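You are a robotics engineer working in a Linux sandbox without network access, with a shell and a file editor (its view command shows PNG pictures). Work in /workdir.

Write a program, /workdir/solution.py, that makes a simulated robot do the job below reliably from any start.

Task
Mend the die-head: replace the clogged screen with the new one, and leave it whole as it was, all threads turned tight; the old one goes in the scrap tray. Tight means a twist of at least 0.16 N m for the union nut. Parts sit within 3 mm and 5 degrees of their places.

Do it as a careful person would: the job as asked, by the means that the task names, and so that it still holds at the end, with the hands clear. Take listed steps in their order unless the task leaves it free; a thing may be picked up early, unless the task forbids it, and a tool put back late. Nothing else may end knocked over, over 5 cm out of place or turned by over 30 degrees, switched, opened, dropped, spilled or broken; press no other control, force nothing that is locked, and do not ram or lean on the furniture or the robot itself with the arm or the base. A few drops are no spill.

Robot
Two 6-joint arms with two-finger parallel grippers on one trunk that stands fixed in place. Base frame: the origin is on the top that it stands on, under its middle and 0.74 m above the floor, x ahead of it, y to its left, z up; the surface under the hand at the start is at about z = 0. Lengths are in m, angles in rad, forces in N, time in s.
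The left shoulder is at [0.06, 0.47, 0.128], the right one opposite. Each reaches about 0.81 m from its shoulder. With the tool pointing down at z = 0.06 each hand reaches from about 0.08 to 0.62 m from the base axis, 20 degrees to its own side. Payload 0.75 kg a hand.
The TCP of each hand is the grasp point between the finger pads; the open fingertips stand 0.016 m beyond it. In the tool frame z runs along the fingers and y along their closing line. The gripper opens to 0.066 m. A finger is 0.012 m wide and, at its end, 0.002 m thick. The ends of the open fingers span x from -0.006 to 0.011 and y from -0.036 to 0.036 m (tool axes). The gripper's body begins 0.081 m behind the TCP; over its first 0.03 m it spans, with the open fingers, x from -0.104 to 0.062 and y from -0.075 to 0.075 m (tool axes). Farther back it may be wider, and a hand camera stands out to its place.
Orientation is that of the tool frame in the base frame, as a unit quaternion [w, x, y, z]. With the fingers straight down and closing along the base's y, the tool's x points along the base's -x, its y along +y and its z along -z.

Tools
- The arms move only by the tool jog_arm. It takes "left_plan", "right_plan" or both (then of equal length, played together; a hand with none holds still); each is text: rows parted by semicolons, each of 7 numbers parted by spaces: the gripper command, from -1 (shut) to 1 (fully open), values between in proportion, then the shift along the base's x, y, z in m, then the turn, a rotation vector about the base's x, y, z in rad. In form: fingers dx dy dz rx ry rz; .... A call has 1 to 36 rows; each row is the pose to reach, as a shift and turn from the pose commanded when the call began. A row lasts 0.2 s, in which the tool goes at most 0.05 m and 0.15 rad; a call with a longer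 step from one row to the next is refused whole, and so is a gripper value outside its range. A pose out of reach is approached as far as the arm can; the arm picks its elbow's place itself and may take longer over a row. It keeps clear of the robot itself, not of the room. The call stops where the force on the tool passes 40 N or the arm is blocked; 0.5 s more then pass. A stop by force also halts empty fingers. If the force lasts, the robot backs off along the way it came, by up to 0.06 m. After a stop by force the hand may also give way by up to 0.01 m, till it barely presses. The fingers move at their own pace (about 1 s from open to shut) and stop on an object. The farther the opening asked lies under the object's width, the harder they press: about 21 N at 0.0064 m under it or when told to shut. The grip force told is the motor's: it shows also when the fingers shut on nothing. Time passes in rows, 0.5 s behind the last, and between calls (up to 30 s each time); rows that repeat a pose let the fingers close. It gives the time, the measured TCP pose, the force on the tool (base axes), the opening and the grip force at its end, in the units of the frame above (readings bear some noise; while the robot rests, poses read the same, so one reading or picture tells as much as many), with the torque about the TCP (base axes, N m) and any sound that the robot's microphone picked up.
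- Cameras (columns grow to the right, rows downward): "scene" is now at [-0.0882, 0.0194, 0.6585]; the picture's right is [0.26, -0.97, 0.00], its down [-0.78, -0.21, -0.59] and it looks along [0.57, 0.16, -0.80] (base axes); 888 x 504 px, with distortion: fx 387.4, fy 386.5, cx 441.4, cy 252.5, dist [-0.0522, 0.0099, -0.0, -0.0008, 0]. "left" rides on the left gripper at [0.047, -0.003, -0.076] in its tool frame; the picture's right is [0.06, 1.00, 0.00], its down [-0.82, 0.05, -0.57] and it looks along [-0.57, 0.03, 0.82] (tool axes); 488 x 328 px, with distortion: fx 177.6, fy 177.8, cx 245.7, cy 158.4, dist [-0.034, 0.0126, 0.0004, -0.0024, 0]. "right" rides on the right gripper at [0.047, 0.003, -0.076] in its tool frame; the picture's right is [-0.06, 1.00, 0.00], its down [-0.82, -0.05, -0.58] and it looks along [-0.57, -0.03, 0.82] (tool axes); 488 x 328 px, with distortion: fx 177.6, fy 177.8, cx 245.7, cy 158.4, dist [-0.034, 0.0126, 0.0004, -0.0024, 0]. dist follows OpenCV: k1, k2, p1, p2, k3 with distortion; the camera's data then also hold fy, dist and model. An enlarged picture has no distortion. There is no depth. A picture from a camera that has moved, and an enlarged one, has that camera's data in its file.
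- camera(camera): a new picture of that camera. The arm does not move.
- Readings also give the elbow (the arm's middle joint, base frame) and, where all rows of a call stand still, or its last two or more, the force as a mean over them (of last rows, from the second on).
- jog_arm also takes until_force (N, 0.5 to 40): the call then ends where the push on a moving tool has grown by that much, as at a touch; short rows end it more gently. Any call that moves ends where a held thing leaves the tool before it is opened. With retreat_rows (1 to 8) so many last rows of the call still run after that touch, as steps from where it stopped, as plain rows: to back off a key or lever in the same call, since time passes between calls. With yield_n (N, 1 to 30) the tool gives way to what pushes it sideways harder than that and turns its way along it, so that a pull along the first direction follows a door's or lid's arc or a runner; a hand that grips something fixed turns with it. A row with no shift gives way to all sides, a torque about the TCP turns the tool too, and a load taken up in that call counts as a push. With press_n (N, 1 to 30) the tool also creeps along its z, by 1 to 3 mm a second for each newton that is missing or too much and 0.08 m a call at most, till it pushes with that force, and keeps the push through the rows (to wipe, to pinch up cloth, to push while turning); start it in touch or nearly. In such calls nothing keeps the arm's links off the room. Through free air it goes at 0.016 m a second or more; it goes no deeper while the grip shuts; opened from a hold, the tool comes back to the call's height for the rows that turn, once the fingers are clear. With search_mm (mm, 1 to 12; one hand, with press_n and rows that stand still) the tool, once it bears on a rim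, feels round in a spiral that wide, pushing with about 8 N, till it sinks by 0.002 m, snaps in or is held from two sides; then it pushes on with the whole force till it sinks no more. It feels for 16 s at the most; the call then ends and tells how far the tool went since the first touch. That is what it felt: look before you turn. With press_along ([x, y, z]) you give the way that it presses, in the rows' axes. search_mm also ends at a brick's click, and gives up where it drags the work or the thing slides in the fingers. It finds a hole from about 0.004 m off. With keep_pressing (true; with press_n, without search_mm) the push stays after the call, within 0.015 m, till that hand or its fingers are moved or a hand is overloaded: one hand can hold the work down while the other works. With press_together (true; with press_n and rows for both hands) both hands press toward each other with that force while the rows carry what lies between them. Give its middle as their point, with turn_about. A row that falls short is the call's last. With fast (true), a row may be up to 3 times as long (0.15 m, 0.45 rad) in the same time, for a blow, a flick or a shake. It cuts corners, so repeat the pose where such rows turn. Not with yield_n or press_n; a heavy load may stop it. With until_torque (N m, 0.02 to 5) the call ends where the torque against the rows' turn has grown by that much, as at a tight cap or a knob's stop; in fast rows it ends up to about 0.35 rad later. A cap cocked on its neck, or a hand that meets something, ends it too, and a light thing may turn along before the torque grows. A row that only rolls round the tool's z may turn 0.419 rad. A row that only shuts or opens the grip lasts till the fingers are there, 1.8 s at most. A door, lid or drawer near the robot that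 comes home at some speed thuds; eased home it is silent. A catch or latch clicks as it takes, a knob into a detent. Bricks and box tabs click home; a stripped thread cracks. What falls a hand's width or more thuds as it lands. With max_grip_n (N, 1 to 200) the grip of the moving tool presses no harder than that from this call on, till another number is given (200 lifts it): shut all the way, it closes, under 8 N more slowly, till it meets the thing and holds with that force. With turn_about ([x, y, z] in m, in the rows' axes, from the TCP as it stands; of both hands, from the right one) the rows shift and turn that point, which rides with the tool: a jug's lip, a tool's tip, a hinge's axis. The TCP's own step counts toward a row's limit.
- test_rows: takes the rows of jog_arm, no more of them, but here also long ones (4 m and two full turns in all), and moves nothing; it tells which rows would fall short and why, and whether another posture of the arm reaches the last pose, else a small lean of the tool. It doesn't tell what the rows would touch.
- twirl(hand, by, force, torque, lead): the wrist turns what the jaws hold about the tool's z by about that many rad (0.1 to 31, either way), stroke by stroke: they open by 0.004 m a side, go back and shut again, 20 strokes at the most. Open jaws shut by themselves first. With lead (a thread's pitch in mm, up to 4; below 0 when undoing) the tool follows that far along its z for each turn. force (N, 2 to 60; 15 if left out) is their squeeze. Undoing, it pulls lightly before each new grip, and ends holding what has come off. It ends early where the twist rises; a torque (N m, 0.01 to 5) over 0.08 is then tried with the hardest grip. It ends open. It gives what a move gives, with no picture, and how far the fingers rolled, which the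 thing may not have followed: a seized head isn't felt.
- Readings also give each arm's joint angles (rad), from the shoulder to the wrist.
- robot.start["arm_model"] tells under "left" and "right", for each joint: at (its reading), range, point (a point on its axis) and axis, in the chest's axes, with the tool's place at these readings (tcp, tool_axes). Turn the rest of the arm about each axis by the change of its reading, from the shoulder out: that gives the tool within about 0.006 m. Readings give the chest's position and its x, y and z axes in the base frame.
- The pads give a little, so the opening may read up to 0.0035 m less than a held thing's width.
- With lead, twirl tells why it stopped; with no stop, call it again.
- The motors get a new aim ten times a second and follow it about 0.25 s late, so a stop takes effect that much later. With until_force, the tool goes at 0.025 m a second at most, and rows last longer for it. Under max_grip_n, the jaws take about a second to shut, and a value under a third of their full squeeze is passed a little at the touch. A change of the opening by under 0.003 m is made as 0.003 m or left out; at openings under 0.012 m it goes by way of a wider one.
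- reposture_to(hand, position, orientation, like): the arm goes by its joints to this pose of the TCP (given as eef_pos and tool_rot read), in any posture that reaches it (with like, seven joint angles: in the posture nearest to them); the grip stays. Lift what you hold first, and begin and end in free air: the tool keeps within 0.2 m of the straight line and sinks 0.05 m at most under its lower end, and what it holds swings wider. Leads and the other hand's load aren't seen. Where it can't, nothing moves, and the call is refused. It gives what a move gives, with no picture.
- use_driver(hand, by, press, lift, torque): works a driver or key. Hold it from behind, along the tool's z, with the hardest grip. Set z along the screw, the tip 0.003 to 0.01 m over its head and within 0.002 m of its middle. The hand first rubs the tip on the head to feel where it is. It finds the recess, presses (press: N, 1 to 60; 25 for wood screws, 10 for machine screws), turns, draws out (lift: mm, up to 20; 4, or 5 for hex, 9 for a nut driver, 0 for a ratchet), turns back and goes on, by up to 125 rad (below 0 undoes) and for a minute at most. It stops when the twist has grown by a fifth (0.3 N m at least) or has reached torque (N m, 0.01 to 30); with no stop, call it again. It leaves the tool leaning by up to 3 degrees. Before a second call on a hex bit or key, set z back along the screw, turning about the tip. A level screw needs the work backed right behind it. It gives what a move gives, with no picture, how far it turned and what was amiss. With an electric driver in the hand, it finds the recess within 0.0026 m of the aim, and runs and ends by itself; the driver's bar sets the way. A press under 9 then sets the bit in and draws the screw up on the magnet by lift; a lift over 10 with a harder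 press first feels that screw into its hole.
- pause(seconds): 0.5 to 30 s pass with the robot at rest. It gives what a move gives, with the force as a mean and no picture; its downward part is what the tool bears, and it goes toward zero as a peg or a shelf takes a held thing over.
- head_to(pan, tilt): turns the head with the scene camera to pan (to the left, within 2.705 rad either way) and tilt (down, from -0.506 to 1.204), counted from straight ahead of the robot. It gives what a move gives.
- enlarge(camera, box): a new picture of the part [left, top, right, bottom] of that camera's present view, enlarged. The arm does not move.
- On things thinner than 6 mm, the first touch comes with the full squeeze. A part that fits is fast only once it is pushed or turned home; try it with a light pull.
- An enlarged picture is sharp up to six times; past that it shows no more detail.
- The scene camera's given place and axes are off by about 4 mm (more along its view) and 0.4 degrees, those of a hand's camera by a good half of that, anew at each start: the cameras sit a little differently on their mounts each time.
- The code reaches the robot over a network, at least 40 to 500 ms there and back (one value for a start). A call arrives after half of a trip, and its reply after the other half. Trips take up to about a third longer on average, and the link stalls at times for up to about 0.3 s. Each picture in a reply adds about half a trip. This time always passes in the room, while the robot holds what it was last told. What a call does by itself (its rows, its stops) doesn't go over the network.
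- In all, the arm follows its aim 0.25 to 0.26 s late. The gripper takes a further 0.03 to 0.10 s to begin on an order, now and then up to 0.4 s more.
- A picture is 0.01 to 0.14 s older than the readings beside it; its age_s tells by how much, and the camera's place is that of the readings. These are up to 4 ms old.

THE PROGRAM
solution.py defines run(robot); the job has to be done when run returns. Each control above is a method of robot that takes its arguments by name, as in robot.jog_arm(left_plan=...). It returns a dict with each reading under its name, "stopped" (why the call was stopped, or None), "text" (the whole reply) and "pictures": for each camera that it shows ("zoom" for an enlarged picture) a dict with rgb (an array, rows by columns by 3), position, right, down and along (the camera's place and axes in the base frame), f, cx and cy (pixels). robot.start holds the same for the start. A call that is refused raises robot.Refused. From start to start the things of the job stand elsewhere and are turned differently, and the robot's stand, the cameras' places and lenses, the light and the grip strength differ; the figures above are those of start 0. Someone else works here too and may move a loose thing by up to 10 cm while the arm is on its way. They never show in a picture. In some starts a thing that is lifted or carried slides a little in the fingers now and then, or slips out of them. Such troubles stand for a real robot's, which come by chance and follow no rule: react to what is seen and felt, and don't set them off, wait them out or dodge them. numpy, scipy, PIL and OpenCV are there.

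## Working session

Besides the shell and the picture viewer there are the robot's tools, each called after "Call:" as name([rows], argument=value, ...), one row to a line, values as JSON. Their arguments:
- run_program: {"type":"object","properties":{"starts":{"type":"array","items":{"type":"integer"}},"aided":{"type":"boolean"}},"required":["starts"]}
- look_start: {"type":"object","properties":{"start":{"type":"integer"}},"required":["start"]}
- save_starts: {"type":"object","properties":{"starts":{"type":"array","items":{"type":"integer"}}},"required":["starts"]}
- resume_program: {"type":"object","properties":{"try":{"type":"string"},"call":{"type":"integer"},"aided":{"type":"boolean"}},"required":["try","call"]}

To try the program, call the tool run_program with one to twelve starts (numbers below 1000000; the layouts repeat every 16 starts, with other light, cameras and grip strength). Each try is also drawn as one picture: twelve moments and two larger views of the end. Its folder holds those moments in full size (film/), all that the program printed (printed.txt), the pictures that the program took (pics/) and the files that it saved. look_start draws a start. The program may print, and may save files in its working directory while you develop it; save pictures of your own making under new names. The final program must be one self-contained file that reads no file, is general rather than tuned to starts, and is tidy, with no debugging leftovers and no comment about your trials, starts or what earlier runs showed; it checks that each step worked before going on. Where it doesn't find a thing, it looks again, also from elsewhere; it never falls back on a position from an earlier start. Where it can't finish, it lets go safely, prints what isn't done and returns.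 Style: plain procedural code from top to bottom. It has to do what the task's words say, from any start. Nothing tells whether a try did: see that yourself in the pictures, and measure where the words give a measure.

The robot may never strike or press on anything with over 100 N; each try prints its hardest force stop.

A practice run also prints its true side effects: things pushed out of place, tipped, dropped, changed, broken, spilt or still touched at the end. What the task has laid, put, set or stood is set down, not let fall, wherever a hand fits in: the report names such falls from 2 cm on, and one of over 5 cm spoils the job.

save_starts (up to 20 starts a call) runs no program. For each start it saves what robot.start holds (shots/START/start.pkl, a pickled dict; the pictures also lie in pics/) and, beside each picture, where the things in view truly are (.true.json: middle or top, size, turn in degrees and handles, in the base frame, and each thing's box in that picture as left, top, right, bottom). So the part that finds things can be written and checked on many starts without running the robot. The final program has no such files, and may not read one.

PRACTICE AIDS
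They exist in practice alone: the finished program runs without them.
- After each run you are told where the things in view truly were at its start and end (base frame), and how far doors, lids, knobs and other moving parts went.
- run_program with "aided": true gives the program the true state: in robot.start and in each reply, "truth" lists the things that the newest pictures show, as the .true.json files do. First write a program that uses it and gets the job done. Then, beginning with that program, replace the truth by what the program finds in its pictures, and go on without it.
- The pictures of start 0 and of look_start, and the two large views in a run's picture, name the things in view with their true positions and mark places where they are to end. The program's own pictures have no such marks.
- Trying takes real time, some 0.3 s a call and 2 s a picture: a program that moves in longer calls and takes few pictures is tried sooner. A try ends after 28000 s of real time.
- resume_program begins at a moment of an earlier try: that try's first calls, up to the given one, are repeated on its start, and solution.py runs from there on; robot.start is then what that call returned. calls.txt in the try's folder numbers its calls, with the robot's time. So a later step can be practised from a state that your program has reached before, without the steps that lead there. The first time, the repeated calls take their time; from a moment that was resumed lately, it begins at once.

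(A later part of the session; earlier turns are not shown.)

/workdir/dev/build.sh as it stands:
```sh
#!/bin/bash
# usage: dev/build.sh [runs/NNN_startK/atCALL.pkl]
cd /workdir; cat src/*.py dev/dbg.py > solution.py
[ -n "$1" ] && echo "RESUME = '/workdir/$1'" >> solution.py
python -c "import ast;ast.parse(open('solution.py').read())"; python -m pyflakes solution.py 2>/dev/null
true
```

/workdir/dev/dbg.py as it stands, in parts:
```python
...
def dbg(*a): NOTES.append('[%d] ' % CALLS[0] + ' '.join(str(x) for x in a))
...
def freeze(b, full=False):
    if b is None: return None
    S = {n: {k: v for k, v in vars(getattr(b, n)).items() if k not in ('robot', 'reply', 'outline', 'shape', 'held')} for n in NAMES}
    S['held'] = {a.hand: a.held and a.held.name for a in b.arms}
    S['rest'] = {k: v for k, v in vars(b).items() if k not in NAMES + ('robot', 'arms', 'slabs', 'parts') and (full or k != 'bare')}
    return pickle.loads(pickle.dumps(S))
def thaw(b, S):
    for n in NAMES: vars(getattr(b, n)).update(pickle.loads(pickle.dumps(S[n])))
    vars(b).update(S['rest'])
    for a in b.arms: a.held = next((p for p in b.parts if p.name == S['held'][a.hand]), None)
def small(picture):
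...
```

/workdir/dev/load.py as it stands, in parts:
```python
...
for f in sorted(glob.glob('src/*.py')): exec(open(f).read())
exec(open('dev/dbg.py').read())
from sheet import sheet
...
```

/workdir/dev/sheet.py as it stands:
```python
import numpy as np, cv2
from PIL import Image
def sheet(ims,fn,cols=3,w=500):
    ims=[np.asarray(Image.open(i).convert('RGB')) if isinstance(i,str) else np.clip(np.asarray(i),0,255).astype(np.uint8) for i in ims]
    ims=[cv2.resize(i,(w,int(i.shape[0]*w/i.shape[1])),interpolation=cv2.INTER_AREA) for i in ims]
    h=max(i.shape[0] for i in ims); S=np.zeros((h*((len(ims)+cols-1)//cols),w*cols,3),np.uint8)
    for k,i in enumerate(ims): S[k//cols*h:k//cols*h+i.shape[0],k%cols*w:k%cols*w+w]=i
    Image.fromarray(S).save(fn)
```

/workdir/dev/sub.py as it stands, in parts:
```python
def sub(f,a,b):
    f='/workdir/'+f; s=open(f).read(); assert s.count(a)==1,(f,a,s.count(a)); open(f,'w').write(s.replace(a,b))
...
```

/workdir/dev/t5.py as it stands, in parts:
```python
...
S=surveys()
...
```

```bash
cd /workdir; cat src/i_handle.py src/j_thread.py src/k_main.py
```

```text
# ---------------------------------------------------------------- handling the parts

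def travel(bench, arm, goal):
    """Swing to a pose, round what is in the way rather than high over it."""
    start, posts = tool_pose(arm), np.vstack([posts_on(bench), TABLE])
    count = 2 + int(max(norm(goal[0] - start[0]) / 0.018, norm(turn_between(goal[1], start[1])) / 0.11))
    poses = arc(arm, start, goal, count)[:-1]
    enough = np.clip(min(room(arm, posts, start), room(arm, posts, goal)), 0.015, MARGIN)
    outward = [np.sin(np.pi * (index + 1) / count) * turn(heading_to(arm, place) * UP)[:, 0] for index, (place, _) in enumerate(poses)]
    routes = []
    for bow in (0, -0.04, 0.04, -0.08, 0.08, -0.12, 0.12, -0.16, 0.16) if arm.held else (0, -0.06, 0.06):
        route, hump = raised(arm, posts, [(place + bow * out, axes) for (place, axes), out in zip(poses, outward)], enough)
        least = min(enough, *(room(arm, posts, pose) for pose in route))
        routes.append(SimpleNamespace(poses=route, worth=least - 0.05 * hump - 0.01 * abs(bow)))
        routes[-1].words = "bow %.2f hump %.0f room %.0f" % (bow, hump * 1000, least * 1000)  # DEV
    dbg("travel", arm.hand, goal[0] * 1000, max(routes, key=lambda route: route.worth).words)  # DEV
    move(arm, max(routes, key=lambda route: route.worth).poses + [goal], free=True)


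def rest_pose(arm):
    heading = 0.3 * np.sign(arm.shoulder[1])
    return arm.shoulder * [1, 1, 0] + turn(heading * UP) @ [0.26, 0, 0.22], pointing_down(heading)


def withdraw(bench, but=None):
    """Take the arms out of the way and out of the scene camera's view."""
    for arm in bench.arms:
        if arm is not but and norm(tool_pose(arm)[0] - rest_pose(arm)[0]) > 0.03:
            travel(bench, arm, rest_pose(arm))


def shift_up(arm, by, step):
    place, axes = tool_pose(arm)
    move(arm, [(place + by * UP, axes)], step)


def relax(arm):
    """Stop pressing, pulling and twisting, and leave the weight of what is held to what it stands on."""
    arm.load = 0.0
    send(arm, line(arm.order, idle_order(arm), 0.01))


def open_for(arm, shape):
    set_fingers(arm, max(shape.width, DISC.width) + 0.016)


def grips(arm, shape):
    return abs(arm.opening + 0.001 - shape.width) < 0.003


def let_go(arm):
    part, arm.held = arm.held, None
    part.place, part.axes = from_tool(arm, arm.hold)[0], LEVEL
    relax(arm)
    open_for(arm, part.shape)
    shift_up(arm, part.shape.height - part.shape.grip_height + 0.008, 0.008)


def sight_closely(bench, arm, part):
    if not sight_part(bench, arm, look(arm), part) and not sight_part(bench, arm, look(arm, None), part):
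        raise Mishap(f"the {part.name} is lost from sight")


def aim_at(bench, arm, part, pose, within):
    """Bring the hand to a pose that goes by the part's place, looking at the part anew after each move."""
    for tries in range(6):
        settle(arm, *pose(), 0.8 * within)
        sight_closely(bench, arm, part)
        miss = pose()[0] - tool_pose(arm)[0]
        dbg("  aim", miss * 1000)  # DEV
        if norm(miss * [1, 1, 0.7]) < within * (1 + tries / 4):
            return
    raise Mishap(f"the hand does not get to the {part.name}")


def hover_over(bench, arm, part, lean, roll):
    """Bring the open hand over a part and find it there."""
    withdraw(bench, but=arm)
    open_for(arm, part.shape)
    for _ in range(3):
        expected = part.place
        travel(bench, arm, grip_pose(arm, summit(part) + HOVER * UP, lean, roll))
        view = look(arm, None)
        if not sight_part(bench, arm, view, part, 0.045) and not sight_part(bench, arm, view, part, 0.12):
            break
        if norm(part.place - expected) < 0.03:
            for slab in bench.slabs:
                if not part.mounted and abs(beyond_edge(slab, part.place)) < 0.06:
                    sight_slab(bench, arm, view, slab, 0.025)
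            return
    raise Mishap(f"the {part.name} is not where it was")


def shut_on(arm, part):
    arm.held, arm.hold = part, to_tool(arm, (part.place, part.axes))
    set_fingers(arm, 0)
    st(arm, "shut"), tr(part.name)  # DEV
    if not grips(arm, part.shape):
        raise Mishap(f"the {part.name} is badly gripped")
    arm.load = part.shape.weight


def take(bench, arm, part, lean, roll):
    """Grip a part that stands upright."""
    hover_over(bench, arm, part, lean, roll)
    eases, rolls = ease_of_taking(bench, arm, part)
    if eases[LEANS == lean][0] < min(0.005, eases.max() - 0.005):
        raise Mishap(f"the {part.name} has to be taken another way")
    roll = rolls[LEANS == lean][0]
    aim_at(bench, arm, part, lambda: grip_pose(arm, summit(part) + 0.006 * UP, lean, roll), 0.0025)
    aim_at(bench, arm, part, lambda: grip_pose(arm, pinch_spot(bench, arm, part, lean, roll), lean, roll), 0.0012)
    shut_on(arm, part)


def take_fallen(bench, part):
    """Grip a part that leans, lies or stands on its head, so that it can be turned up. Gives the arm."""
    arm, axes = grip_for_fallen(bench, part)
    withdraw(bench, but=arm)
    open_for(arm, part.shape)
    travel(bench, arm, (summit(part) + HOVER * UP - axes @ PINCH, axes))
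    aim_at(bench, arm, part, lambda: (summit(part) + 0.006 * UP - axes @ PINCH, axes), 0.0025)
    aim_at(bench, arm, part, lambda: waist_pose(part, axes), 0.0015)
    shut_on(arm, part)
    return arm


def off_axis(bench, arm):
    """Where the held part's foot is from the middle of the stand."""
    view = look(arm)
    sight_held(arm, view)
    if not sight_slab(bench, arm, view, bench.stand) and not sight_slab(bench, arm, look(arm, None), bench.stand, 0.04):
        raise Mishap("the die-head is not where it was")
    dbg("  off axis", (from_tool(arm, arm.hold)[0] - bench.stand.place) * 1000, np.degrees(from_tool(arm, arm.hold)[1][:2, 2])), tr(arm.held.name, "stand")  # DEV
    return from_tool(arm, arm.hold)[0] - bench.stand.place


def hold_on_axis(bench, arm, height, within):
    """Bring the held part's foot to a height on the stand's axis."""
    for tries in range(7):
        settle(arm, *carry_pose(arm, bench.stand.place + height * UP), 0.8 * within, 0.006)
        if norm((off_axis(bench, arm) - height * UP) * [1, 1, 0.3]) < within * (1 + tries / 6):
            return
    raise Mishap(f"the {arm.held.name} cannot be lined up")


def lift(bench, arm):
    """Lift the held part clear of where it stood."""
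    part = arm.held
    if part.mounted:
        for _ in range(2):
            shift_up(arm, 0.008, 0.002)
            if off_axis(bench, arm)[2] > part.place[2] + 0.002:
                break
        else:
            raise Mishap(f"the {part.name} does not come off")
        for height in np.arange(0.025, part.shape.overlap, 0.025):
            hold_on_axis(bench, arm, part.seat + height, 0.002)
        move(arm, [carry_pose(arm, bench.stand.place + (part.seat + part.shape.overlap + 0.018) * UP)], 0.006)
        part.mounted = False
    else:
        shift_up(arm, 0.026, 0.006)
    sight_held(arm, look(arm))


def touch_down(arm):
    """Lower the hand until what it holds stands."""
    for _ in range(30):
        before = arm.read_place[2]
        send(arm, line(arm.order, (arm.order[0] - 0.004 * UP, arm.order[1]), 0.002))
        dbg("  down %.1f" % ((before - arm.read_place[2]) * 1000), from_tool(arm, arm.hold)[0] * 1000)  # DEV
        if before - arm.read_place[2] < 0.0015:
            break


def set_down(bench, arm, spot):
    """Stand the held part on the table or in the scrap tray."""
    part, in_tray = arm.held, (spot - bench.scrap.place) @ bench.scrap.axes
    travel(bench, arm, carry_pose(arm, spot + 0.026 * UP))
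    sight_held(arm, look(arm))
    if beyond_edge(bench.scrap, spot) < 0:
        if not sight_slab(bench, arm, look(arm, None), bench.scrap, 0.04):
            raise Mishap("the scrap tray is not where it was")
        spot = bench.scrap.place + bench.scrap.axes @ in_tray
    move(arm, [carry_pose(arm, spot + height * UP) for height in (0.02, 0.003)], 0.005)
    touch_down(arm)
    part.astray = not is_upright(from_tool(arm, arm.hold)[1])
    let_go(arm)
    if not part.astray:
        sight_closely(bench, arm, part)
    tr(part.name)  # DEV
    shift_up(arm, 0.02, 0.01)


def mount(bench, arm):
    """Put the held part in its place on the stand."""
    part = arm.held
    entry = part.seat + part.shape.overlap
    travel(bench, arm, carry_pose(arm, bench.stand.place + (entry + 0.018) * UP))
    off_axis(bench, arm)
    hold_on_axis(bench, arm, entry + 0.012, 0.0025)
    hold_on_axis(bench, arm, entry + 0.004, 0.0009)
    part.mounted = True
    for height in np.arange(entry - 0.017, part.seat + 0.005, -0.021):
        hold_on_axis(bench, arm, height, 0.0012)
    move(arm, [carry_pose(arm, bench.stand.place + (part.seat - 0.003) * UP)], 0.002)
    if off_axis(bench, arm)[2] > part.seat + 0.001:
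        touch_down(arm)
    let_go(arm)
    sight_closely(bench, arm, part)
    tr(part.name, "stand")  # DEV
    if not is_seated(bench, part):
        raise Mishap(f"the {part.name} does not sit in its place")
    shift_up(arm, 0.02, 0.01)


# ---------------------------------------------------------------- finding a part again

def inspect(bench, part, about):
    """Look for a part with a hand's camera, from above a place. Tells whether it was there."""
    posts = posts_on(bench, part)
    top = posts[norm(posts[:, :2] - about[:2]) < 0.05, 2].max(initial=0)
    spot = np.r_[about[:2], max(min(top, 0.1), part.shape.height, part.shape.width) + HOVER]
    ways = [(arm, grip_pose(arm, spot, lean)) for lean in LEANS for arm in bench.arms]
    arm, pose = max(ways, key=lambda way: min(room(way[0], posts, way[1]), MARGIN))
    if room(arm, posts, pose) < 0.005:
        return False
    withdraw(bench, but=arm)
    set_fingers(arm, FULL_OPENING)
    travel(bench, arm, pose)
    view = look(arm, None)
    at_stand = norm((about - bench.stand.place)[:2]) < 0.1 and sight_slab(bench, arm, view, bench.stand, 0.03)
    view = past_the_hand(arm, view)
    fits = [(*rummage(bench, past_the_parts(bench, view), part, np.r_[about[:2], TRAY_FLOOR], 0.08), False)]
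    if at_stand:
        fits.append((*rummage(bench, view, part, bench.stand.place + part.seat * UP, 0.016), True))
    pose, support, mounted = max(fits, key=lambda fit: fit[1])
    if support > 0.5:
        part.place, part.axes, part.mounted, part.astray = *pose, mounted, False
    return support > 0.5


def find_again(bench, part):
    """Find a part that has been moved or has fallen, in ever wider circles from where it was."""
    last = np.r_[part.place[:2], TRAY_FLOOR]
    part.mounted = False
    for shift in np.vstack([np.zeros(3), 0.2 * spokes(6), 0.38 * spokes(12)]):
        about = last + shift
        if norm(bench.bare - about).min() < 0.13:
            pose, support = rummage(bench, past_the_parts(bench, scene_view(bench.robot, about)), part, about, 0.12)
            if support > 0.48 and inspect(bench, part, pose[0] + part.shape.waist * pose[1][:, 2]):
                return
            if not shift.any() and inspect(bench, part, last):
                return
            withdraw(bench)
    raise Trouble(f"the {part.name} cannot be found")


def bring(bench, part, spots):
    """Bring a part to one of the spots that a function gives: stood up first and passed from arm to arm if need be."""
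    bench.current = part
    for _ in range(8):
        if part.astray:
            withdraw(bench)
            find_again(bench, part)
        if not is_upright(part.axes):
            arm = take_fallen(bench, part)
            lift(bench, arm)
            set_down(bench, arm, nearest_spot(bench, arm))
            continue
        way = choose_way(bench, part, spots(bench, part))
        take(bench, way.arm, part, way.lean, way.roll)
        lift(bench, way.arm)
        dev_drop(bench, way.arm)  # DEV
        if way.direct and spots is seat_spots:
            mount(bench, way.arm)
        else:
            set_down(bench, way.arm, way.spot)
        if way.direct and not part.astray:
            return
    raise Trouble(f"the {part.name} cannot be brought to its place")


# ---------------------------------------------------------------- turning the nut

def come_to_nut(bench, arm):
    bench.current = bench.nut
    lean = LEANS[ease(arm, posts_on(bench), NUT, bench.nut.place).argmax()]
    hover_over(bench, arm, bench.nut, lean, 0)
    aim_at(bench, arm, bench.nut, lambda: grip_pose(arm, bench.nut.place + (NUT.height + 0.008) * UP), 0.002)


def grip_nut(bench, arm, roll):
    """Wind the wrist to a roll above the nut, and grip the nut from there."""
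    nut = bench.nut
    above = nut.place + (NUT.height + 0.005) * UP
    now = np.arctan2(*(pointing_down(heading_to(arm, nut.place)).T @ tool_pose(arm)[1])[1::-1, 0])
    move(arm, [grip_pose(arm, above, 0, each) for each in np.linspace(now, roll, 2 + int(abs(roll - now) / 0.118))], 0.008)
    aim_at(bench, arm, nut, lambda: grip_pose(arm, nut.place + NUT.grip_height * UP, 0, roll), 0.0015)
    set_fingers(arm, 0)
    if not grips(arm, NUT):
        raise Mishap("the union nut is badly gripped")


def turn_nut(bench, arm, angle):
    """Turn the gripped nut, clockwise for an angle above zero. Gives the twist that the wrist reads."""
    (place, axes), middle = tool_pose(arm), bench.stand.place
    shares = np.linspace(0, angle, 2 + int(abs(angle) / 0.118))[1:]
    move(arm, [(middle + turn(-share * UP) @ (place - middle) - share * PITCH / (2 * np.pi) * UP, turn(-share * UP) @ axes)
               for share in shares])
    dbg("turned %.2f" % angle, arm.reply[arm.hand + "_torque"], arm.reply[arm.hand + "_contact_force"], arm.opening)  # DEV
    return arm.reply[arm.hand + "_torque"][2]


def release_nut(bench, arm):
    """Let the nut go. Gives the height of its foot."""
    relax(arm)
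    set_fingers(arm, FULL_OPENING)
    sight_closely(bench, arm, bench.nut)
    dbg("NUT %.2f" % (bench.nut.place[2] * 1000), to_tool(arm, (bench.nut.place + NUT.grip_height * UP, LEVEL))[0] * 1000), tr("nut", "stand")  # DEV
    return bench.nut.place[2]


def leave_nut(bench, arm):
    shift_up(arm, NUT.height - NUT.grip_height + 0.012, 0.008)
    move(arm, [grip_pose(arm, bench.nut.place + (NUT.height + HOVER) * UP, 0.2)])


def unscrew(bench):
    """Turn the nut until it has risen off its thread, and a stroke more."""
    arm = bench.left
    come_to_nut(bench, arm)
    for _ in range(16):
        last = bench.nut.place[2] > NUT_FREE - 0.0006
        grip_nut(bench, arm, STROKE / 2)
        turn_nut(bench, arm, -STROKE)
        release_nut(bench, arm)
        if last:
            return leave_nut(bench, arm)
    raise Mishap("the union nut does not come undone")


def turn_to_stop(bench, arm):
    """Make a stroke in short steps, feeling for the nut's seat. Tells whether the nut is tight."""
    turned, firm = 0.0, 0
    twist = 0.0
    while turned < STROKE:
        step = 0.2 if twist < 0.07 and not firm else 0.05
        twist = turn_nut(bench, arm, step) - bench.running_twist
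        turned += step
        firm += twist > TIGHT
        if firm >= 4 or twist > 2 * TIGHT:
            return True
    return False


def screw_down(bench):
    """Run the nut down its thread and tighten it."""
    arm = bench.left
    come_to_nut(bench, arm)
    twists = []
    for _ in range(16):
        grip_nut(bench, arm, -STROKE / 2)
        if bench.nut.place[2] > NUT_HOME + 0.0016:
            twists.append(turn_nut(bench, arm, STROKE))
            bench.running_twist = np.median(twists)
            release_nut(bench, arm)
        else:
            tight = turn_to_stop(bench, arm)
            if release_nut(bench, arm) < NUT_HOME + 0.001 and tight:
                return leave_nut(bench, arm)
    raise Mishap("the union nut does not run down its thread")


# ---------------------------------------------------------------- the job

def look_over_bench(bench):
    """Find the stand and the trays, with the head turned another way where one view does not do."""
    for pan, tilt in ((0, 1.15), (0.25, 1.05), (-0.25, 1.05), (0, 0.85)):
        bench.robot.head_to(pan=pan, tilt=tilt)
        if survey(bench, scene_view(bench.robot)):
            return
    raise Trouble("the die-head and the trays cannot be found")


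def get_ready(bench):
    for arm in bench.arms:
        move(arm, arc(arm, tool_pose(arm), rest_pose(arm)))
        anchor(arm)
        sight_fingers(arm)
    look_over_bench(bench)
    if not spot_part(bench, bench.new, bench.spares.place, 0.12):
        bench.new.place, bench.new.astray = bench.spares.place, True


def free_hands(bench):
    """Leave what a hand still holds where it stands safely, and take the arms away."""
    for arm in bench.arms:
        if arm.held and arm.load:
            if arm.held.mounted:
                touch_down(arm)
            else:
                spot = nearest_spot(bench, arm)
                travel(bench, arm, carry_pose(arm, spot + 0.03 * UP))
                shift_up(arm, -0.015, 0.005)
                touch_down(arm)
        if arm.held:
            arm.held.astray = True
            let_go(arm)
        if norm(tool_pose(arm)[0] - rest_pose(arm)[0]) > 0.03:
            relax(arm)
            set_fingers(arm, FULL_OPENING)
            shift_up(arm, 0.03, 0.008)
            travel(bench, arm, rest_pose(arm))
            anchor(arm)


def recover(bench):
    """Clear the hands and see how things stand now."""
    free_hands(bench)
    look_over_bench(bench)
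    bench.current.astray = True
    find_again(bench, bench.current)


def fetch_new_screen(bench):
    bring(bench, bench.new, parking_spots)


def take_apart(bench):
    for part in (bench.nut, bench.die, bench.plate):
        if part is bench.nut and part.mounted and is_upright(part.axes):
            unscrew(bench)
        if beyond_edge(bench.stand, part.place) < 0.03 or not is_upright(part.axes):
            bring(bench, part, parking_spots)


def scrap_old_screen(bench):
    bring(bench, bench.old, scrap_spots)


def put_together(bench):
    for part in (bench.new, bench.plate, bench.die, bench.nut):
        if not is_seated(bench, part):
            bring(bench, part, seat_spots)


def persist(bench, step):
    """Carry out a step, and again after each mishap."""
    for tries in range(10):
        try:
            dev_step(bench, step.__name__, tries)  # DEV
            if tries or dev_recovering():
                recover(bench)
            return step(bench)
        except (Mishap, bench.robot.Refused) as mishap:
            print(f"Mishap: {mishap}")
            dbg("MISHAP", mishap), tr("")  # DEV
    raise Trouble("it went wrong too often")


def run(robot):
    bench = make_bench(robot)
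    steps = [get_ready, fetch_new_screen, take_apart, scrap_old_screen, put_together, screw_down, withdraw]
    steps = dev_resume(bench, steps)  # DEV
    for step in steps:
        persist(bench, step)
```

```bash
cd /workdir; cat dev/sub.py dev/load.py dev/pics.py; python - <<'E'
exec(open('dev/sub.py').read())
s=open('dev/dbg.py').read()
s=s.replace("('robot', 'arms', 'slabs', 'parts') and","('robot', 'arms', 'slabs', 'parts', 'current') and")
s=s.replace("    return pickle.loads(pickle.dumps(S))\n","    S['current'] = b.current and b.current.name\n    return pickle.loads(pickle.dumps(S))\n")
s=s.replace("    vars(b).update(S['rest'])\n","    vars(b).update(S['rest']); b.current = next((p for p in b.parts if p.name == S.get('current')), None)\n")
open('dev/dbg.py','w').write(s)
E
dev/build.sh
```

```text
def sub(f,a,b):
    f='/workdir/'+f; s=open(f).read(); assert s.count(a)==1,(f,a,s.count(a)); open(f,'w').write(s.replace(a,b))
def between(f,a,b,new):
    f='/workdir/'+f; s=open(f).read(); i=s.index(a); j=s.index(b,i) if b else len(s); open(f,'w').write(s[:i]+new+s[j:])
import sys,glob,pickle; sys.path.insert(0,'dev')
for f in sorted(glob.glob('src/*.py')): exec(open(f).read())
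exec(open('dev/dbg.py').read())
from sheet import sheet
def fake(n):
    return SimpleNamespace(start=pickle.load(open(f'shots/{n}/start.pkl','rb')))
def oldview(l,hidef=True):
    pic=l['pic']; v=make_view(pic,pic['position'],camera_axes(pic))
    if hidef and l['tag']!='scene': hide_fingers(v,SimpleNamespace(opening=l['opening']),l['tool'])
    return v
def overlay(v,items,s=2,mask=True):
    im=v.rgb.copy()
    if mask: im[v.usable==0,2]+=35
    im=cv2.resize(np.clip(im,0,255).astype(np.uint8),None,fx=s,fy=s,interpolation=cv2.INTER_CUBIC)
    for (outline,(p,R)),col in zip(items,((255,0,0),(0,255,0),(255,255,0),(255,0,255),(0,255,255))*4):
        for u,w in project(v,p+outline((v.eye-p)@R)[:,:3]@R.T):
            if abs(u)<3000 and abs(w)<3000: cv2.circle(im,(int(((u+.5)*s-.5)*16),int(((w+.5)*s-.5)*16)),18,col,-1,cv2.LINE_AA,4)
    return im
import json
def truth(n):
    T={}
    for f in glob.glob(f'shots/{n}/pics/*.true.json'):
        d=json.load(open(f)); d=d if isinstance(d,list) else d.get('things',d)
        for t in d:
            if 'centre' in t: T[t['name']]=t
    return T
SHOTS=sorted(int(f.split('/')[1]) for f in glob.glob('shots/*'))
def surveys():
    return {int(f.split('start')[1].split('/')[0]):pickle.load(open(f,'rb')) for f in sorted(glob.glob('runs/019*/out.pkl')+glob.glob('runs/020*/out.pkl'))}
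def sview(pic): return make_view(pic,np.array(pic['position']),camera_axes(pic))
def hview(l): return make_view(l['pic'],l['arm'].eye,l['arm'].eye_axes)
def logs(r): return pickle.load(open(f'runs/{r}/log.pkl','rb'))
def pic(l):
    p=dict(l['pic']); p['rgb']=cv2.imdecode(p['rgb'],1); return p
def replay(r,l):
    "bench, arm, view of a log entry"
    b=make_bench(SimpleNamespace(start=pickle.load(open(f'runs/{r}/first.pkl','rb')))); thaw(b,l['bench']); p=pic(l)
    if not l['hand']: return b,None,sview(p)
    a=getattr(b,l['hand']); return b,a,make_view(p,a.eye,a.eye_axes)
def tagged(l):
    im=pic(l)['rgb'].copy(); cv2.putText(im,str(l['call']),(5,20),0,.7,(0,0,255),2); return im
# usage: pics.py run:from:to ...
exec(open('dev/load.py').read())
ims=[]
for a in sys.argv[1:]:
    r,lo,hi=a.split(':'); ims+=[tagged(l) for l in logs(r) if int(lo)<=l['call']<=int(hi)]
sheet(ims,'my/a.png',min(len(ims),3 if len(ims)<10 else 4),440 if len(ims)<10 else 350)
```

Call:
run_program(starts=[13,14,6], aided=true)

```text
start 13: the program ran to its end; ended at 1178 s after 625 calls; force stops 3, the hardest at 66 N; side effects: dh breaker is still touched; picture: runs/024_start13/film.png
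truly, at the start (base frame, m): die head stand middle [0.067, 0.247, 0.02], turned 90.0 degrees; new screen middle [0.062, -0.144, 0.015], turned -104.0 degrees; strand die middle [0.067, 0.247, 0.083], turned 90.0 degrees; union nut middle [0.067, 0.247, 0.053], turned 90.0 degrees; scrap tray top [0.183, 0.058, 0.004], turned -92.0 degrees
truly, at the end (base frame, m): die head stand middle [0.067, 0.247, 0.02], turned 90.0 degrees; new screen middle [0.067, 0.248, 0.045], turned -76.0 degrees; breaker plate middle [0.274, 0.269, 0.019], turned 21.0 degrees; strand die middle [0.265, 0.399, 0.017], turned 156.0 degrees; union nut middle [0.204, 0.175, 0.031], turned -40.0 degrees; clogged screen middle [0.186, 0.059, 0.015], turned 105.0 degrees; scrap tray top [0.183, 0.058, 0.004], turned -92.0 degrees; scrap tray middle [0.183, 0.058, 0.006], turned -92.0 degrees
Mishap: stopped in row 2 (left hand): the force on the tool passed its limit at 41 N (the readings are from after the stop); the commanded pose is now the measured one
Mishap: stopped in row 13 (left hand): the held thing left the tool; the commanded pose is now the measured one
Mishap: stopped in row 1 (left hand): the force on the tool passed its limit at 54 N (the readings are from after the stop); the commanded pose is now the measured one
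Mishap: the hand does not get to the breaker plate
Mishap: stopped in row 3 (left hand): the force on the tool passed its limit at 66 N (the readings are from after the stop); the commanded pose is now the measured one
Mishap: the breaker plate is lost from sight
Mishap: the breaker plate is lost from sight
Mishap: the breaker plate is lost from sight
Mishap: the breaker plate is lost from sight
Mishap: the breaker plate is badly gripped
Mishap: the breaker plate is badly gripped
CRASH 625 Trouble('it went wrong too often')

start 14: the program ran to its end; ended at 1129 s after 572 calls; force stops 0; side effects: none; picture: runs/024_start14/film.png
truly, at the start (base frame, m): die head stand middle [0.479, 0.271, 0.02], turned 93.0 degrees; new screen middle [0.43, -0.204, 0.015], turned 80.0 degrees; strand die middle [0.479, 0.271, 0.083], turned 93.0 degrees; union nut middle [0.479, 0.271, 0.053], turned 93.0 degrees; scrap tray top [0.461, 0.04, 0.004], turned -135.0 degrees; spares tray middle [0.501, -0.248, 0.006], turned 101.0 degrees; die head leaflet middle [0.198, 0.047, 0.133], turned 88.0 degrees; scrap tray middle [0.461, 0.04, 0.006], turned -135.0 degrees
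truly, at the end (base frame, m): die head stand middle [0.479, 0.271, 0.02], turned 93.0 degrees; new screen middle [0.382, -0.127, 0.019], turned 141.0 degrees; strand die middle [0.479, 0.271, 0.083], turned 93.0 degrees; union nut middle [0.479, 0.271, 0.053], turned 93.0 degrees; scrap tray top [0.461, 0.04, 0.004], turned -135.0 degrees; scrap tray middle [0.461, 0.04, 0.006], turned -135.0 degrees; spares tray middle [0.496, -0.247, 0.006], turned 107.0 degrees; die head leaflet middle [0.198, 0.047, 0.133], turned 88.0 degrees
Mishap: stopped in row 5 (right hand): the held thing left the tool; the commanded pose is now the measured one
Mishap: the hand does not get to the new screen
Mishap: the hand does not get to the new screen
Mishap: the hand does not get to the new screen
Mishap: the hand does not get to the new screen
Mishap: the hand does not get to the new screen
Mishap: the hand does not get to the new screen
Mishap: the hand does not get to the new screen
Mishap: the hand does not get to the new screen
Mishap: the hand does not get to the new screen
CRASH 572 Trouble('it went wrong too often')

start 6: the program ran to its end; ended at 1005 s after 496 calls; force stops 0; side effects: none; picture: runs/024_start6/film.png
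truly, at the start (base frame, m): die head stand middle [0.451, 0.231, 0.02], turned 114.0 degrees; new screen middle [0.497, -0.313, 0.015], turned -97.0 degrees; strand die middle [0.451, 0.231, 0.083], turned 114.0 degrees; union nut middle [0.451, 0.231, 0.053], turned 114.0 degrees; scrap tray top [0.546, -0.035, 0.004], turned 88.0 degrees; die head leaflet middle [0.193, -0.047, 0.133], turned 84.0 degrees; scrap tray middle [0.546, -0.035, 0.006], turned 88.0 degrees; spares tray middle [0.504, -0.271, 0.006], turned 123.0 degrees
truly, at the end (base frame, m): die head stand middle [0.451, 0.231, 0.02], turned 114.0 degrees; new screen middle [0.464, 0.386, 0.011], turned -20.0 degrees; breaker plate middle [0.286, 0.33, 0.019], turned -122.0 degrees; strand die middle [0.505, 0.489, 0.017], turned 149.0 degrees; union nut middle [0.356, 0.43, 0.031], turned -15.0 degrees; clogged screen middle [0.451, 0.231, 0.045], turned 114.0 degrees; scrap tray top [0.546, -0.035, 0.004], turned 88.0 degrees; scrap tray middle [0.546, -0.035, 0.006], turned 88.0 degrees; die head leaflet middle [0.193, -0.047, 0.133], turned 84.0 degrees; spares tray middle [0.504, -0.272, 0.006], turned 123.0 degrees
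Mishap: stopped in row 9 (left hand): the held thing left the tool; the commanded pose is now the measured one
Mishap: the hand does not get to the breaker plate
Mishap: the hand does not get to the breaker plate
Mishap: the breaker plate is lost from sight
Mishap: the breaker plate is lost from sight
Mishap: the breaker plate is lost from sight
Mishap: the hand does not get to the breaker plate
CRASH 496 Trouble('there is no room to pick up the breaker plate')
```

```bash
cd /workdir; grep -v settle runs/024_start14/notes.txt | cut -c1-260 | head -90
```

```text
[0] ===== get_ready 0 t 0
[3] fingers left [-1.1  2.5 -2. ] 0.99
[6] fingers right [-1.4  0.5  3.3] 0.86
[8] scene die-head [486.3 269.5  -9.1] 0.87
[8] scene scrap tray [463.6  34.6  -7.7] 1.0
[8] scene spares tray [ 504.  -257.1   -7.9] 1.0
[10] spot new screen [ 426.2 -209.9    4. ] 0.76
[10] ===== fetch_new_screen 0 t 7.5
[10] way new screen right 0.30000000000000004 0.0 [438.9  16.3   4. ] ease 25 False
[11] travel right [ 425.7 -210.2   76.6] bow 0.00 hump 0 room 25
[13]   part new screen [ 429.3 -207.6    4. ] [ 0. -0.] rise 1.2 [-3.7  1.6  0. ] 0.71
[13]   slab spares tray [ 499.3 -255.8    0. ] rise 4.8 [-3.4  0.9 -0. ] 0.98
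[15]   part new screen [ 431.6 -206.8    4. ] [-0. -0.] rise 0.6 [-3.5  1.  -0. ] 0.77
[15]   aim [3.2 0.8 3.8]
[17]   part new screen [ 431.7 -207.     4. ] [-0.  0.] rise -0.2 [-3.5  1.  -0. ] 0.73
[17]   aim [0.3 0.4 1.3]
[19]   part new screen [ 432.  -206.6    4. ] [-0. -0.] rise 0.6 [-3.5  1.1 -0. ] 0.7
[19]   aim [ 1.1  1.  -1.1]
[24]   part new screen [ 431.9 -206.7    4. ] [ 0. -0.] rise 0.1 [-3.6  1.  -0. ] 0.74
[24]   aim [-0.   0.2  1.4]
[25] shut t 26.7 p [ 432.2 -206.2   32.1] F [-0.5, 1.1, 3.4] open 0.0353 33.3
[25]     truth [('new screen', [0.423, -0.209, 0.016], 106.0, 3)]
[27]   held [10.8 -0.9 31.2] [-27.8   2.7] 0.52 0.0353
[27]   held [13.7 -0.7 26.3] [-39.5   1.2] 0.59 0.0353
[27] travel right [434.9  11.2  60.1] bow 0.00 hump 0 room 17
[29]   held [19.1 -0.8 24.6] [-43.3   1.5] 0.56 0.0353
[30]   slab scrap tray [468.2  28.5  -0. ] rise -1.9 [-3.6  0.8 -0. ] 0.96
[32]   down 0.6 [449.8  12.3   7.9]
[35]     truth [('new screen', [0.444, 0.018, 0.015], 119.0, 0)]
[36] travel right [ 308.5 -546.5  220. ] bow 0.00 hump 0 room 15
[39] rummage new screen [449.8  12.3   4. ] (array([441.8,  12.2,   1.3]), array([ -1.,  -1., 100.])) 0.74
[40] travel left [442.4  11.3  89.5] bow 0.00 hump 0 room 15
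[42] rummage new screen [441.8  12.1   4. ] (array([442.5,  12. ,  19. ]), array([  -1.,   -2., -100.])) 0.94
[42] fallen new screen right worth 27 [ 37.  53. -76.] [-82.  58.   0.]
[42] travel left [308.5 547.1 220. ] bow 0.06 hump 0 room 25
[44] travel right [438.3   6.1  69.5] bow 0.00 hump 0 room 25
[47]   part new screen [451.4  11.4  20. ] [-1.5 -2.3] rise -1.9 [-3.6  0.8 -0. ] 0.75
[47]   aim [9.8 0.1 2.9]
[49]   part new screen [451.7  11.6  20.3] [-1.4 -2.7] rise -1.9 [-3.6  0.8 -0. ] 0.69
[49]   aim [1.  2.  2.2]
[52]   part new screen [451.8  12.2  20.3] [-1.4 -2.1] rise -1.9 [-3.6  0.8 -0. ] 0.67
[52]   aim [0.6 1.5 0.2]
[54]   part new screen [452.2  12.3  20.2] [-1.9 -1.3] rise -1.9 [-3.6  0.8 -0. ] 0.66
[54]   aim [-0.3  0.4  0.1]
[55] shut t 119.4 p [449.2   7.6  24.6] F [-2.7, -5.2, 2.9] open 0.0369 32.9
[55]     truth [('new screen', [0.444, 0.018, 0.015], 118.0, 0)]
[56] !! jog_arm stopped in row 5 (right hand): the held thing left the tool; the commanded pose is now the measured one []
[56] MISHAP stopped in row 5 (right hand): the held thing left the tool; the commanded pose is now the measured one
[56]     truth [('die head stand', [0.479, 0.271, 0.02], 93.0, 0), ('new screen', [0.444, 0.019, 0.015], 116.0, 0), ('strand die', [0.479, 0.271, 0.083], 93.0, 0), ('union nut', [0.479, 0.271, 0.053], 93.0, 0), ('scrap tray', [0.461, 0.04, 0.006], -135.0, 0), 
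[56] ===== fetch_new_screen 1 t 121.4
[62] travel right [ 308.5 -546.5  220. ] bow 0.00 hump 0 room 25
[66] scene die-head [486.4 269.5  -9.2] 0.87
[66] scene scrap tray [463.6  34.8  -7.8] 1.0
[66] scene spares tray [ 499.2 -255.5   -8.3] 1.0
[68] rummage new screen [452.1  13.9   4. ] (array([442.9,  12.8,   1. ]), array([ -1.,  -2., 100.])) 0.74
[69] travel left [443.5  11.9  89.5] bow 0.06 hump 0 room 15
[71] rummage new screen [442.8  12.7   4. ] (array([442.9,  13.6,  19.1]), array([  -5.,   -5., -100.])) 0.9
[71] fallen new screen right worth 26 [ 45.  46. -76.] [-72.  69.   0.]
[71] travel left [308.5 547.1 220. ] bow 0.06 hump 0 room 25
[73] travel right [437.7   8.2  70.5] bow 0.00 hump 0 room 25
[76]   part new screen [451.6  10.5  18.2] [-2.1 -1. ] rise -1.9 [-3.6  0.8 -0. ] 0.73
[76]   aim [ 7.9 -2.3 -0.5]
[78]   part new screen [454.8  14.7  20.6] [-3.4 -2.4] rise -1.9 [-3.6  0.8 -0. ] 0.67
[78]   aim [2.6 4.5 4.3]
[80]   part new screen [451.   11.4  18.9] [-2.5 -1.3] rise -1.9 [-3.6  0.8 -0. ] 0.7
[80]   aim [-4.1 -2.  -1. ]
[83]   part new screen [451.6  11.   17.7] [-2.2 -1.2] rise -1.9 [-3.6  0.8 -0. ] 0.65
[83]   aim [ 1.2 -0.4 -0.5]
[86]   part new screen [452.4  11.6  18.5] [-2.1 -0.1] rise -1.9 [-3.6  0.8 -0. ] 0.7
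[86]   aim [2.  0.8 0. ]
[89]   part new screen [451.8  11.1  18.9] [-1.5 -1.5] rise -1.9 [-3.6  0.8 -0. ] 0.7
[89]   aim [-0.5 -1.2  0.5]
[90] shut t 211.9 p [451.5   7.1  23.1] F [-7.8, -8.0, 2.8] open 0.0369 32.8
[90]     truth [('new screen', [0.447, 0.017, 0.015], 115.0, 0)]
[92]   held [0.1 0.  5.4] [39.  -0.2] 0.63 0.0369
[92] travel right [ 357.4 -152.4   50.5] bow 0.00 hump 0 room 23
[94]   held [0.9 0.  6.8] [35.2 -0.1] 0.67 0.0369
[96]   down 3.1 [ 354.8 -155.    20.4]
[97]   down 0.1 [ 354.7 -155.    20.3]
[100]     truth [('new screen', [0.376, -0.128, 0.011], 147.0, 180)]
[101] travel right [ 308.5 -546.5  220. ] bow 0.00 hump 21 room 15
[104] rummage new screen [ 354.7 -155.     4. ] (array([ 368.1, -132.4,   24.6]), array([   0.,   -6., -100.])) 0.75
[105] travel right [ 371.  -129.7   89. ] bow 0.00 hump 0 room 15
[107] rummage new screen [ 368.1 -132.9    4. ] (array([ 372., -129.,   20.]), array([   2.,    3., -100.])) 0.9
[107] fallen new screen right worth 19 [-64.   8. -76.] [13. 99.  0.]
[108] travel right [ 385.6 -130.5   65.1] bow 0.00 hump 0 room 25
[111]   part new screen [ 376.1 -126.    23.4] [-2.6  2.6] rise -1.9 [-3.6  0.8 -0. ] 0.9
[111]   aim [3.3 3.3 4.5]
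[113]   part new screen [ 376.3 -125.5   23.7] [-4.5  2.5] rise -1.9 [-3.6  0.8 -0. ] 0.92
[113]   aim [-0.9  0.3  2.4]
```

```bash
cd /workdir; python dev/pics.py 024_start14:13:13 024_start14:24:30 024_start14:42:42 024_start14:47:47 024_start14:107:113 && echo ok
```

```text
ok
```

View /workdir/my/a.png

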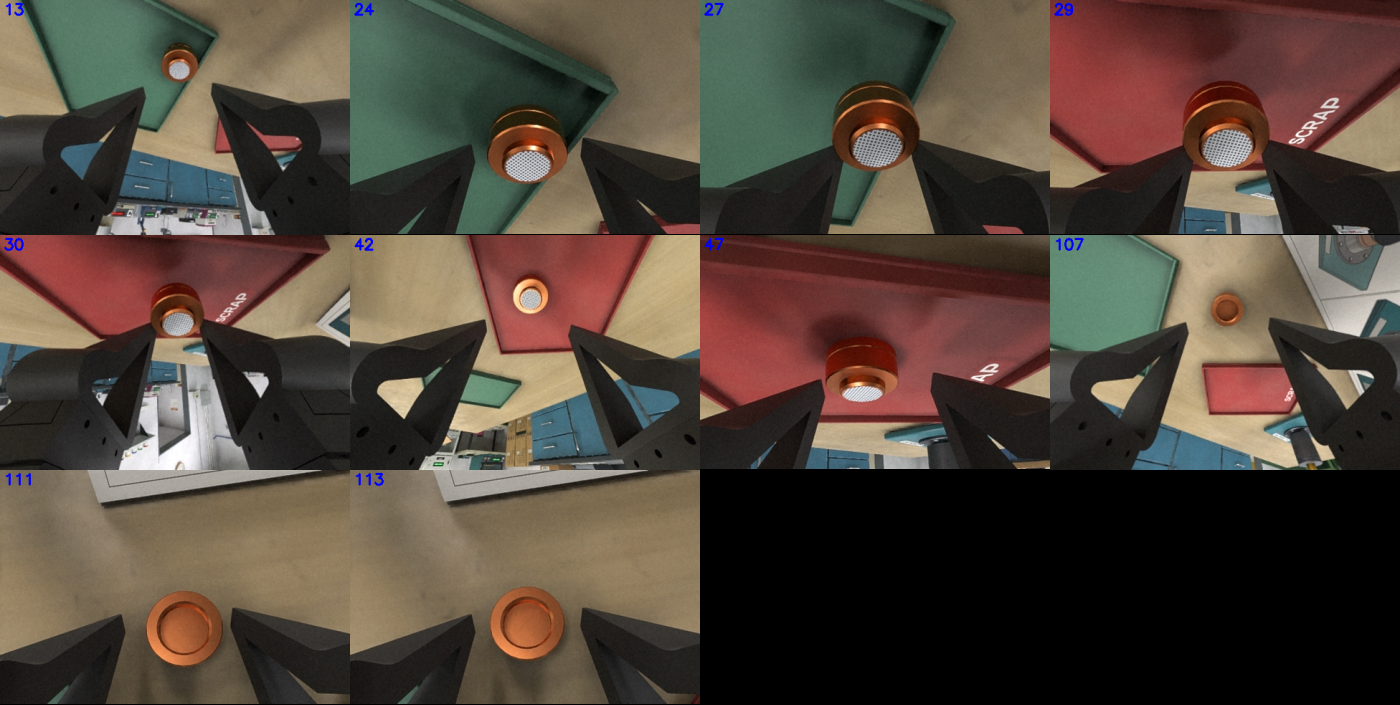

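```bash
cd /workdir; grep -v "truth \[('die head" runs/024_start14/notes.txt | cut -c1-200 | awk -F'[][]' '$2>=113 && $2<=200' | head -90
```

```text
[113]   part new screen [ 376.3 -125.5   23.7] [-4.5  2.5] rise -1.9 [-3.6  0.8 -0. ] 0.92
[113]   aim [-0.9  0.3  2.4]
[114]    settle [-0.4  0.5  1.1]
[115]   part new screen [ 376.  -126.    23.4] [-4.6  2.5] rise -1.9 [-3.6  0.8 -0. ] 0.85
[115]   aim [-0.6  0.1  0.7]
[116] shut t 288.1 p [ 386.5 -127.1   20.3] F [4.5, 1.6, 3.7] open 0.0369 32.5
[116]     truth [('new screen', [0.375, -0.128, 0.011], 147.0, 180)]
[118]   held [10.4 -0.2  4.4] [-33.4   1.9] 0.85 0.0369
[118] travel right [ 388.7 -136.5   58.2] bow 0.00 hump 7 room 24
[120]   held [10.7 -0.2  3.8] [-34.    1.7] 0.84 0.0369
[122]   down 4.2 [ 384.4 -139.4   22.2]
[123]   down 1.6 [ 385.5 -138.8   20.6]
[124]   down 0.3 [ 386.3 -138.    20.3]
[127]     truth [('new screen', [0.382, -0.127, 0.019], 141.0, 90)]
[128] travel right [ 308.5 -546.5  220. ] bow 0.00 hump 14 room 15
[131] rummage new screen [ 386.3 -138.     4. ] (array([ 370.9, -141. ,   20. ]), array([62., 78.,  0.])) 0.76
[132] travel right [ 378.8 -131.6   89. ] bow 0.00 hump 0 room 15
[134] rummage new screen [ 375.8 -134.7    4. ] (array([ 373.5, -135.2,   16.1]), array([64., 77.,  4.])) 0.76
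[134] fallen new screen right worth -14 [-39. -46. -80.] [-77.  64.   0.]
[135] travel right [ 387.  -119.    80.8] bow -0.06 hump 0 room 15
[137]    settle [ -8.8 -10.2  12. ]
[138]    settle [ -8.6 -10.   13.8]
[139]    settle [-11.5 -12.4   1.6]
[140]    settle [-7.6 -8.  17.9]
[141]    settle [ -8.6 -10.2  14.9]
[142]   part new screen [ 374.5 -138.    17.6] [35.9 44.7] rise -1.9 [-3.6  0.8 -0. ] 0.88
[142]   aim [ -7.7 -12.9  15.8]
[143]    settle [-4.9 -5.2 11.8]
[144]    settle [-7.  -6.7  7.2]
[145]    settle [-7.2 -8.1  5.7]
[146]    settle [-5.8 -6.6 11.6]
[147]    settle [-7.9 -7.6  4.8]
[148]   part new screen [ 374.2 -138.6   15.2] [35.6 44.9] rise -1.9 [-3.6  0.8 -0. ] 0.82
[148]   aim [-8.3 -8.2  2.4]
[149]    settle [-4.  -3.3  8.7]
[150]    settle [-4.5 -3.5  3. ]
[151]    settle [-4.6 -3.9  5.2]
[152]    settle [-4.4 -4.2  6.4]
[153]    settle [-4.7 -4.4  5.5]
[154]   part new screen [ 374.1 -138.2   17.4] [35.6 44.9] rise -1.9 [-3.6  0.8 -0. ] 0.81
[154]   aim [-4.7 -4.   7.7]
[155]    settle [-5.4 -5.2  7. ]
[156]    settle [-6.2 -6.1  7.5]
[157]    settle [-5.8 -6.3  9.6]
[158]    settle [-7.3 -7.   5. ]
[159]    settle [-4.9 -5.1 10. ]
[160]   part new screen [ 374.2 -137.9   17.4] [35.7 44.8] rise -1.9 [-3.6  0.8 -0. ] 0.87
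[160]   aim [-4.8 -4.8 10. ]
[161]    settle [-6.4 -6.5  7.9]
[162]    settle [-4.1 -6.   9.5]
[163]    settle [-7.2 -7.   3.7]
[164]    settle [-4.8 -5.5  8.2]
[165]    settle [-5.2 -6.2  6.4]
[166]   part new screen [ 374.1 -138.2   17.4] [35.8 44.7] rise -1.9 [-3.6  0.8 -0. ] 0.77
[166]   aim [-5.2 -6.5  6.4]
[167]    settle [-5.8 -6.8  5.5]
[168]    settle [-5.2 -5.2  7.5]
[169]    settle [-5.9 -7.1  9. ]
[170]    settle [-4.6 -6.1  7. ]
[171]    settle [-5.9 -7.   5. ]
[172]   part new screen [ 374.4 -138.1   17.4] [35.8 44.7] rise -1.9 [-3.6  0.8 -0. ] 0.79
[172]   aim [-5.7 -6.9  5. ]
[172] MISHAP the hand does not get to the new screen
[172] ===== fetch_new_screen 2 t 386.5
[175] travel right [ 308.5 -546.5  220. ] bow -0.06 hump 0 room 15
[179] scene die-head [486.  269.3  -8.8] 0.86
[179] scene scrap tray [463.6  34.8  -7.7] 1.0
[179] scene spares tray [ 499.1 -255.4   -8.2] 1.0
[181] rummage new screen [ 374.4 -138.1    4. ] (array([ 371., -141.,   20.]), array([62., 78.,  0.])) 0.79
[182] travel right [ 378.9 -131.6   89. ] bow 0.00 hump 0 room 15
[184] rummage new screen [ 375.9 -134.7    4. ] (array([ 373.3, -134.9,   15.3]), array([64., 76., -5.])) 0.8
[184] fallen new screen right worth -14 [-39. -46. -80.] [-76.  64.   0.]
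[185] travel right [ 386.9 -118.7   79.4] bow -0.06 hump 0 room 15
[187]    settle [-10.5 -10.9  11.3]
[188]    settle [-9.  -9.  12.5]
[189]    settle [-8.7 -9.9 10. ]
[190]    settle [-10.  -10.4  11.8]
[191]    settle [-9.  -9.  13.3]
[192]   part new screen [ 375.  -137.9   18. ] [35.7 44.8] rise -1.9 [-3.6  0.8 -0. ] 0.85
[192]   aim [ -7.4 -11.9  16. ]
[193]    settle [-6.2 -7.8 10.9]
[194]    settle [-7.3 -9.1  7.3]
[195]    settle [-7.5 -7.9 13.1]
[196]    settle [-8.  -8.5 11.1]
[197]    settle [-7.9 -8.3 10. ]
[198]   part new screen [ 374.5 -137.9   17.5] [35.8 44.7] rise -1.9 [-3.6  0.8 -0. ] 0.83
[198]   aim [-8.5 -8.3  9.5]
[199]    settle [-6.2 -5.9  8.9]
[200]    settle [-6.7 -6.5  5.6]
```

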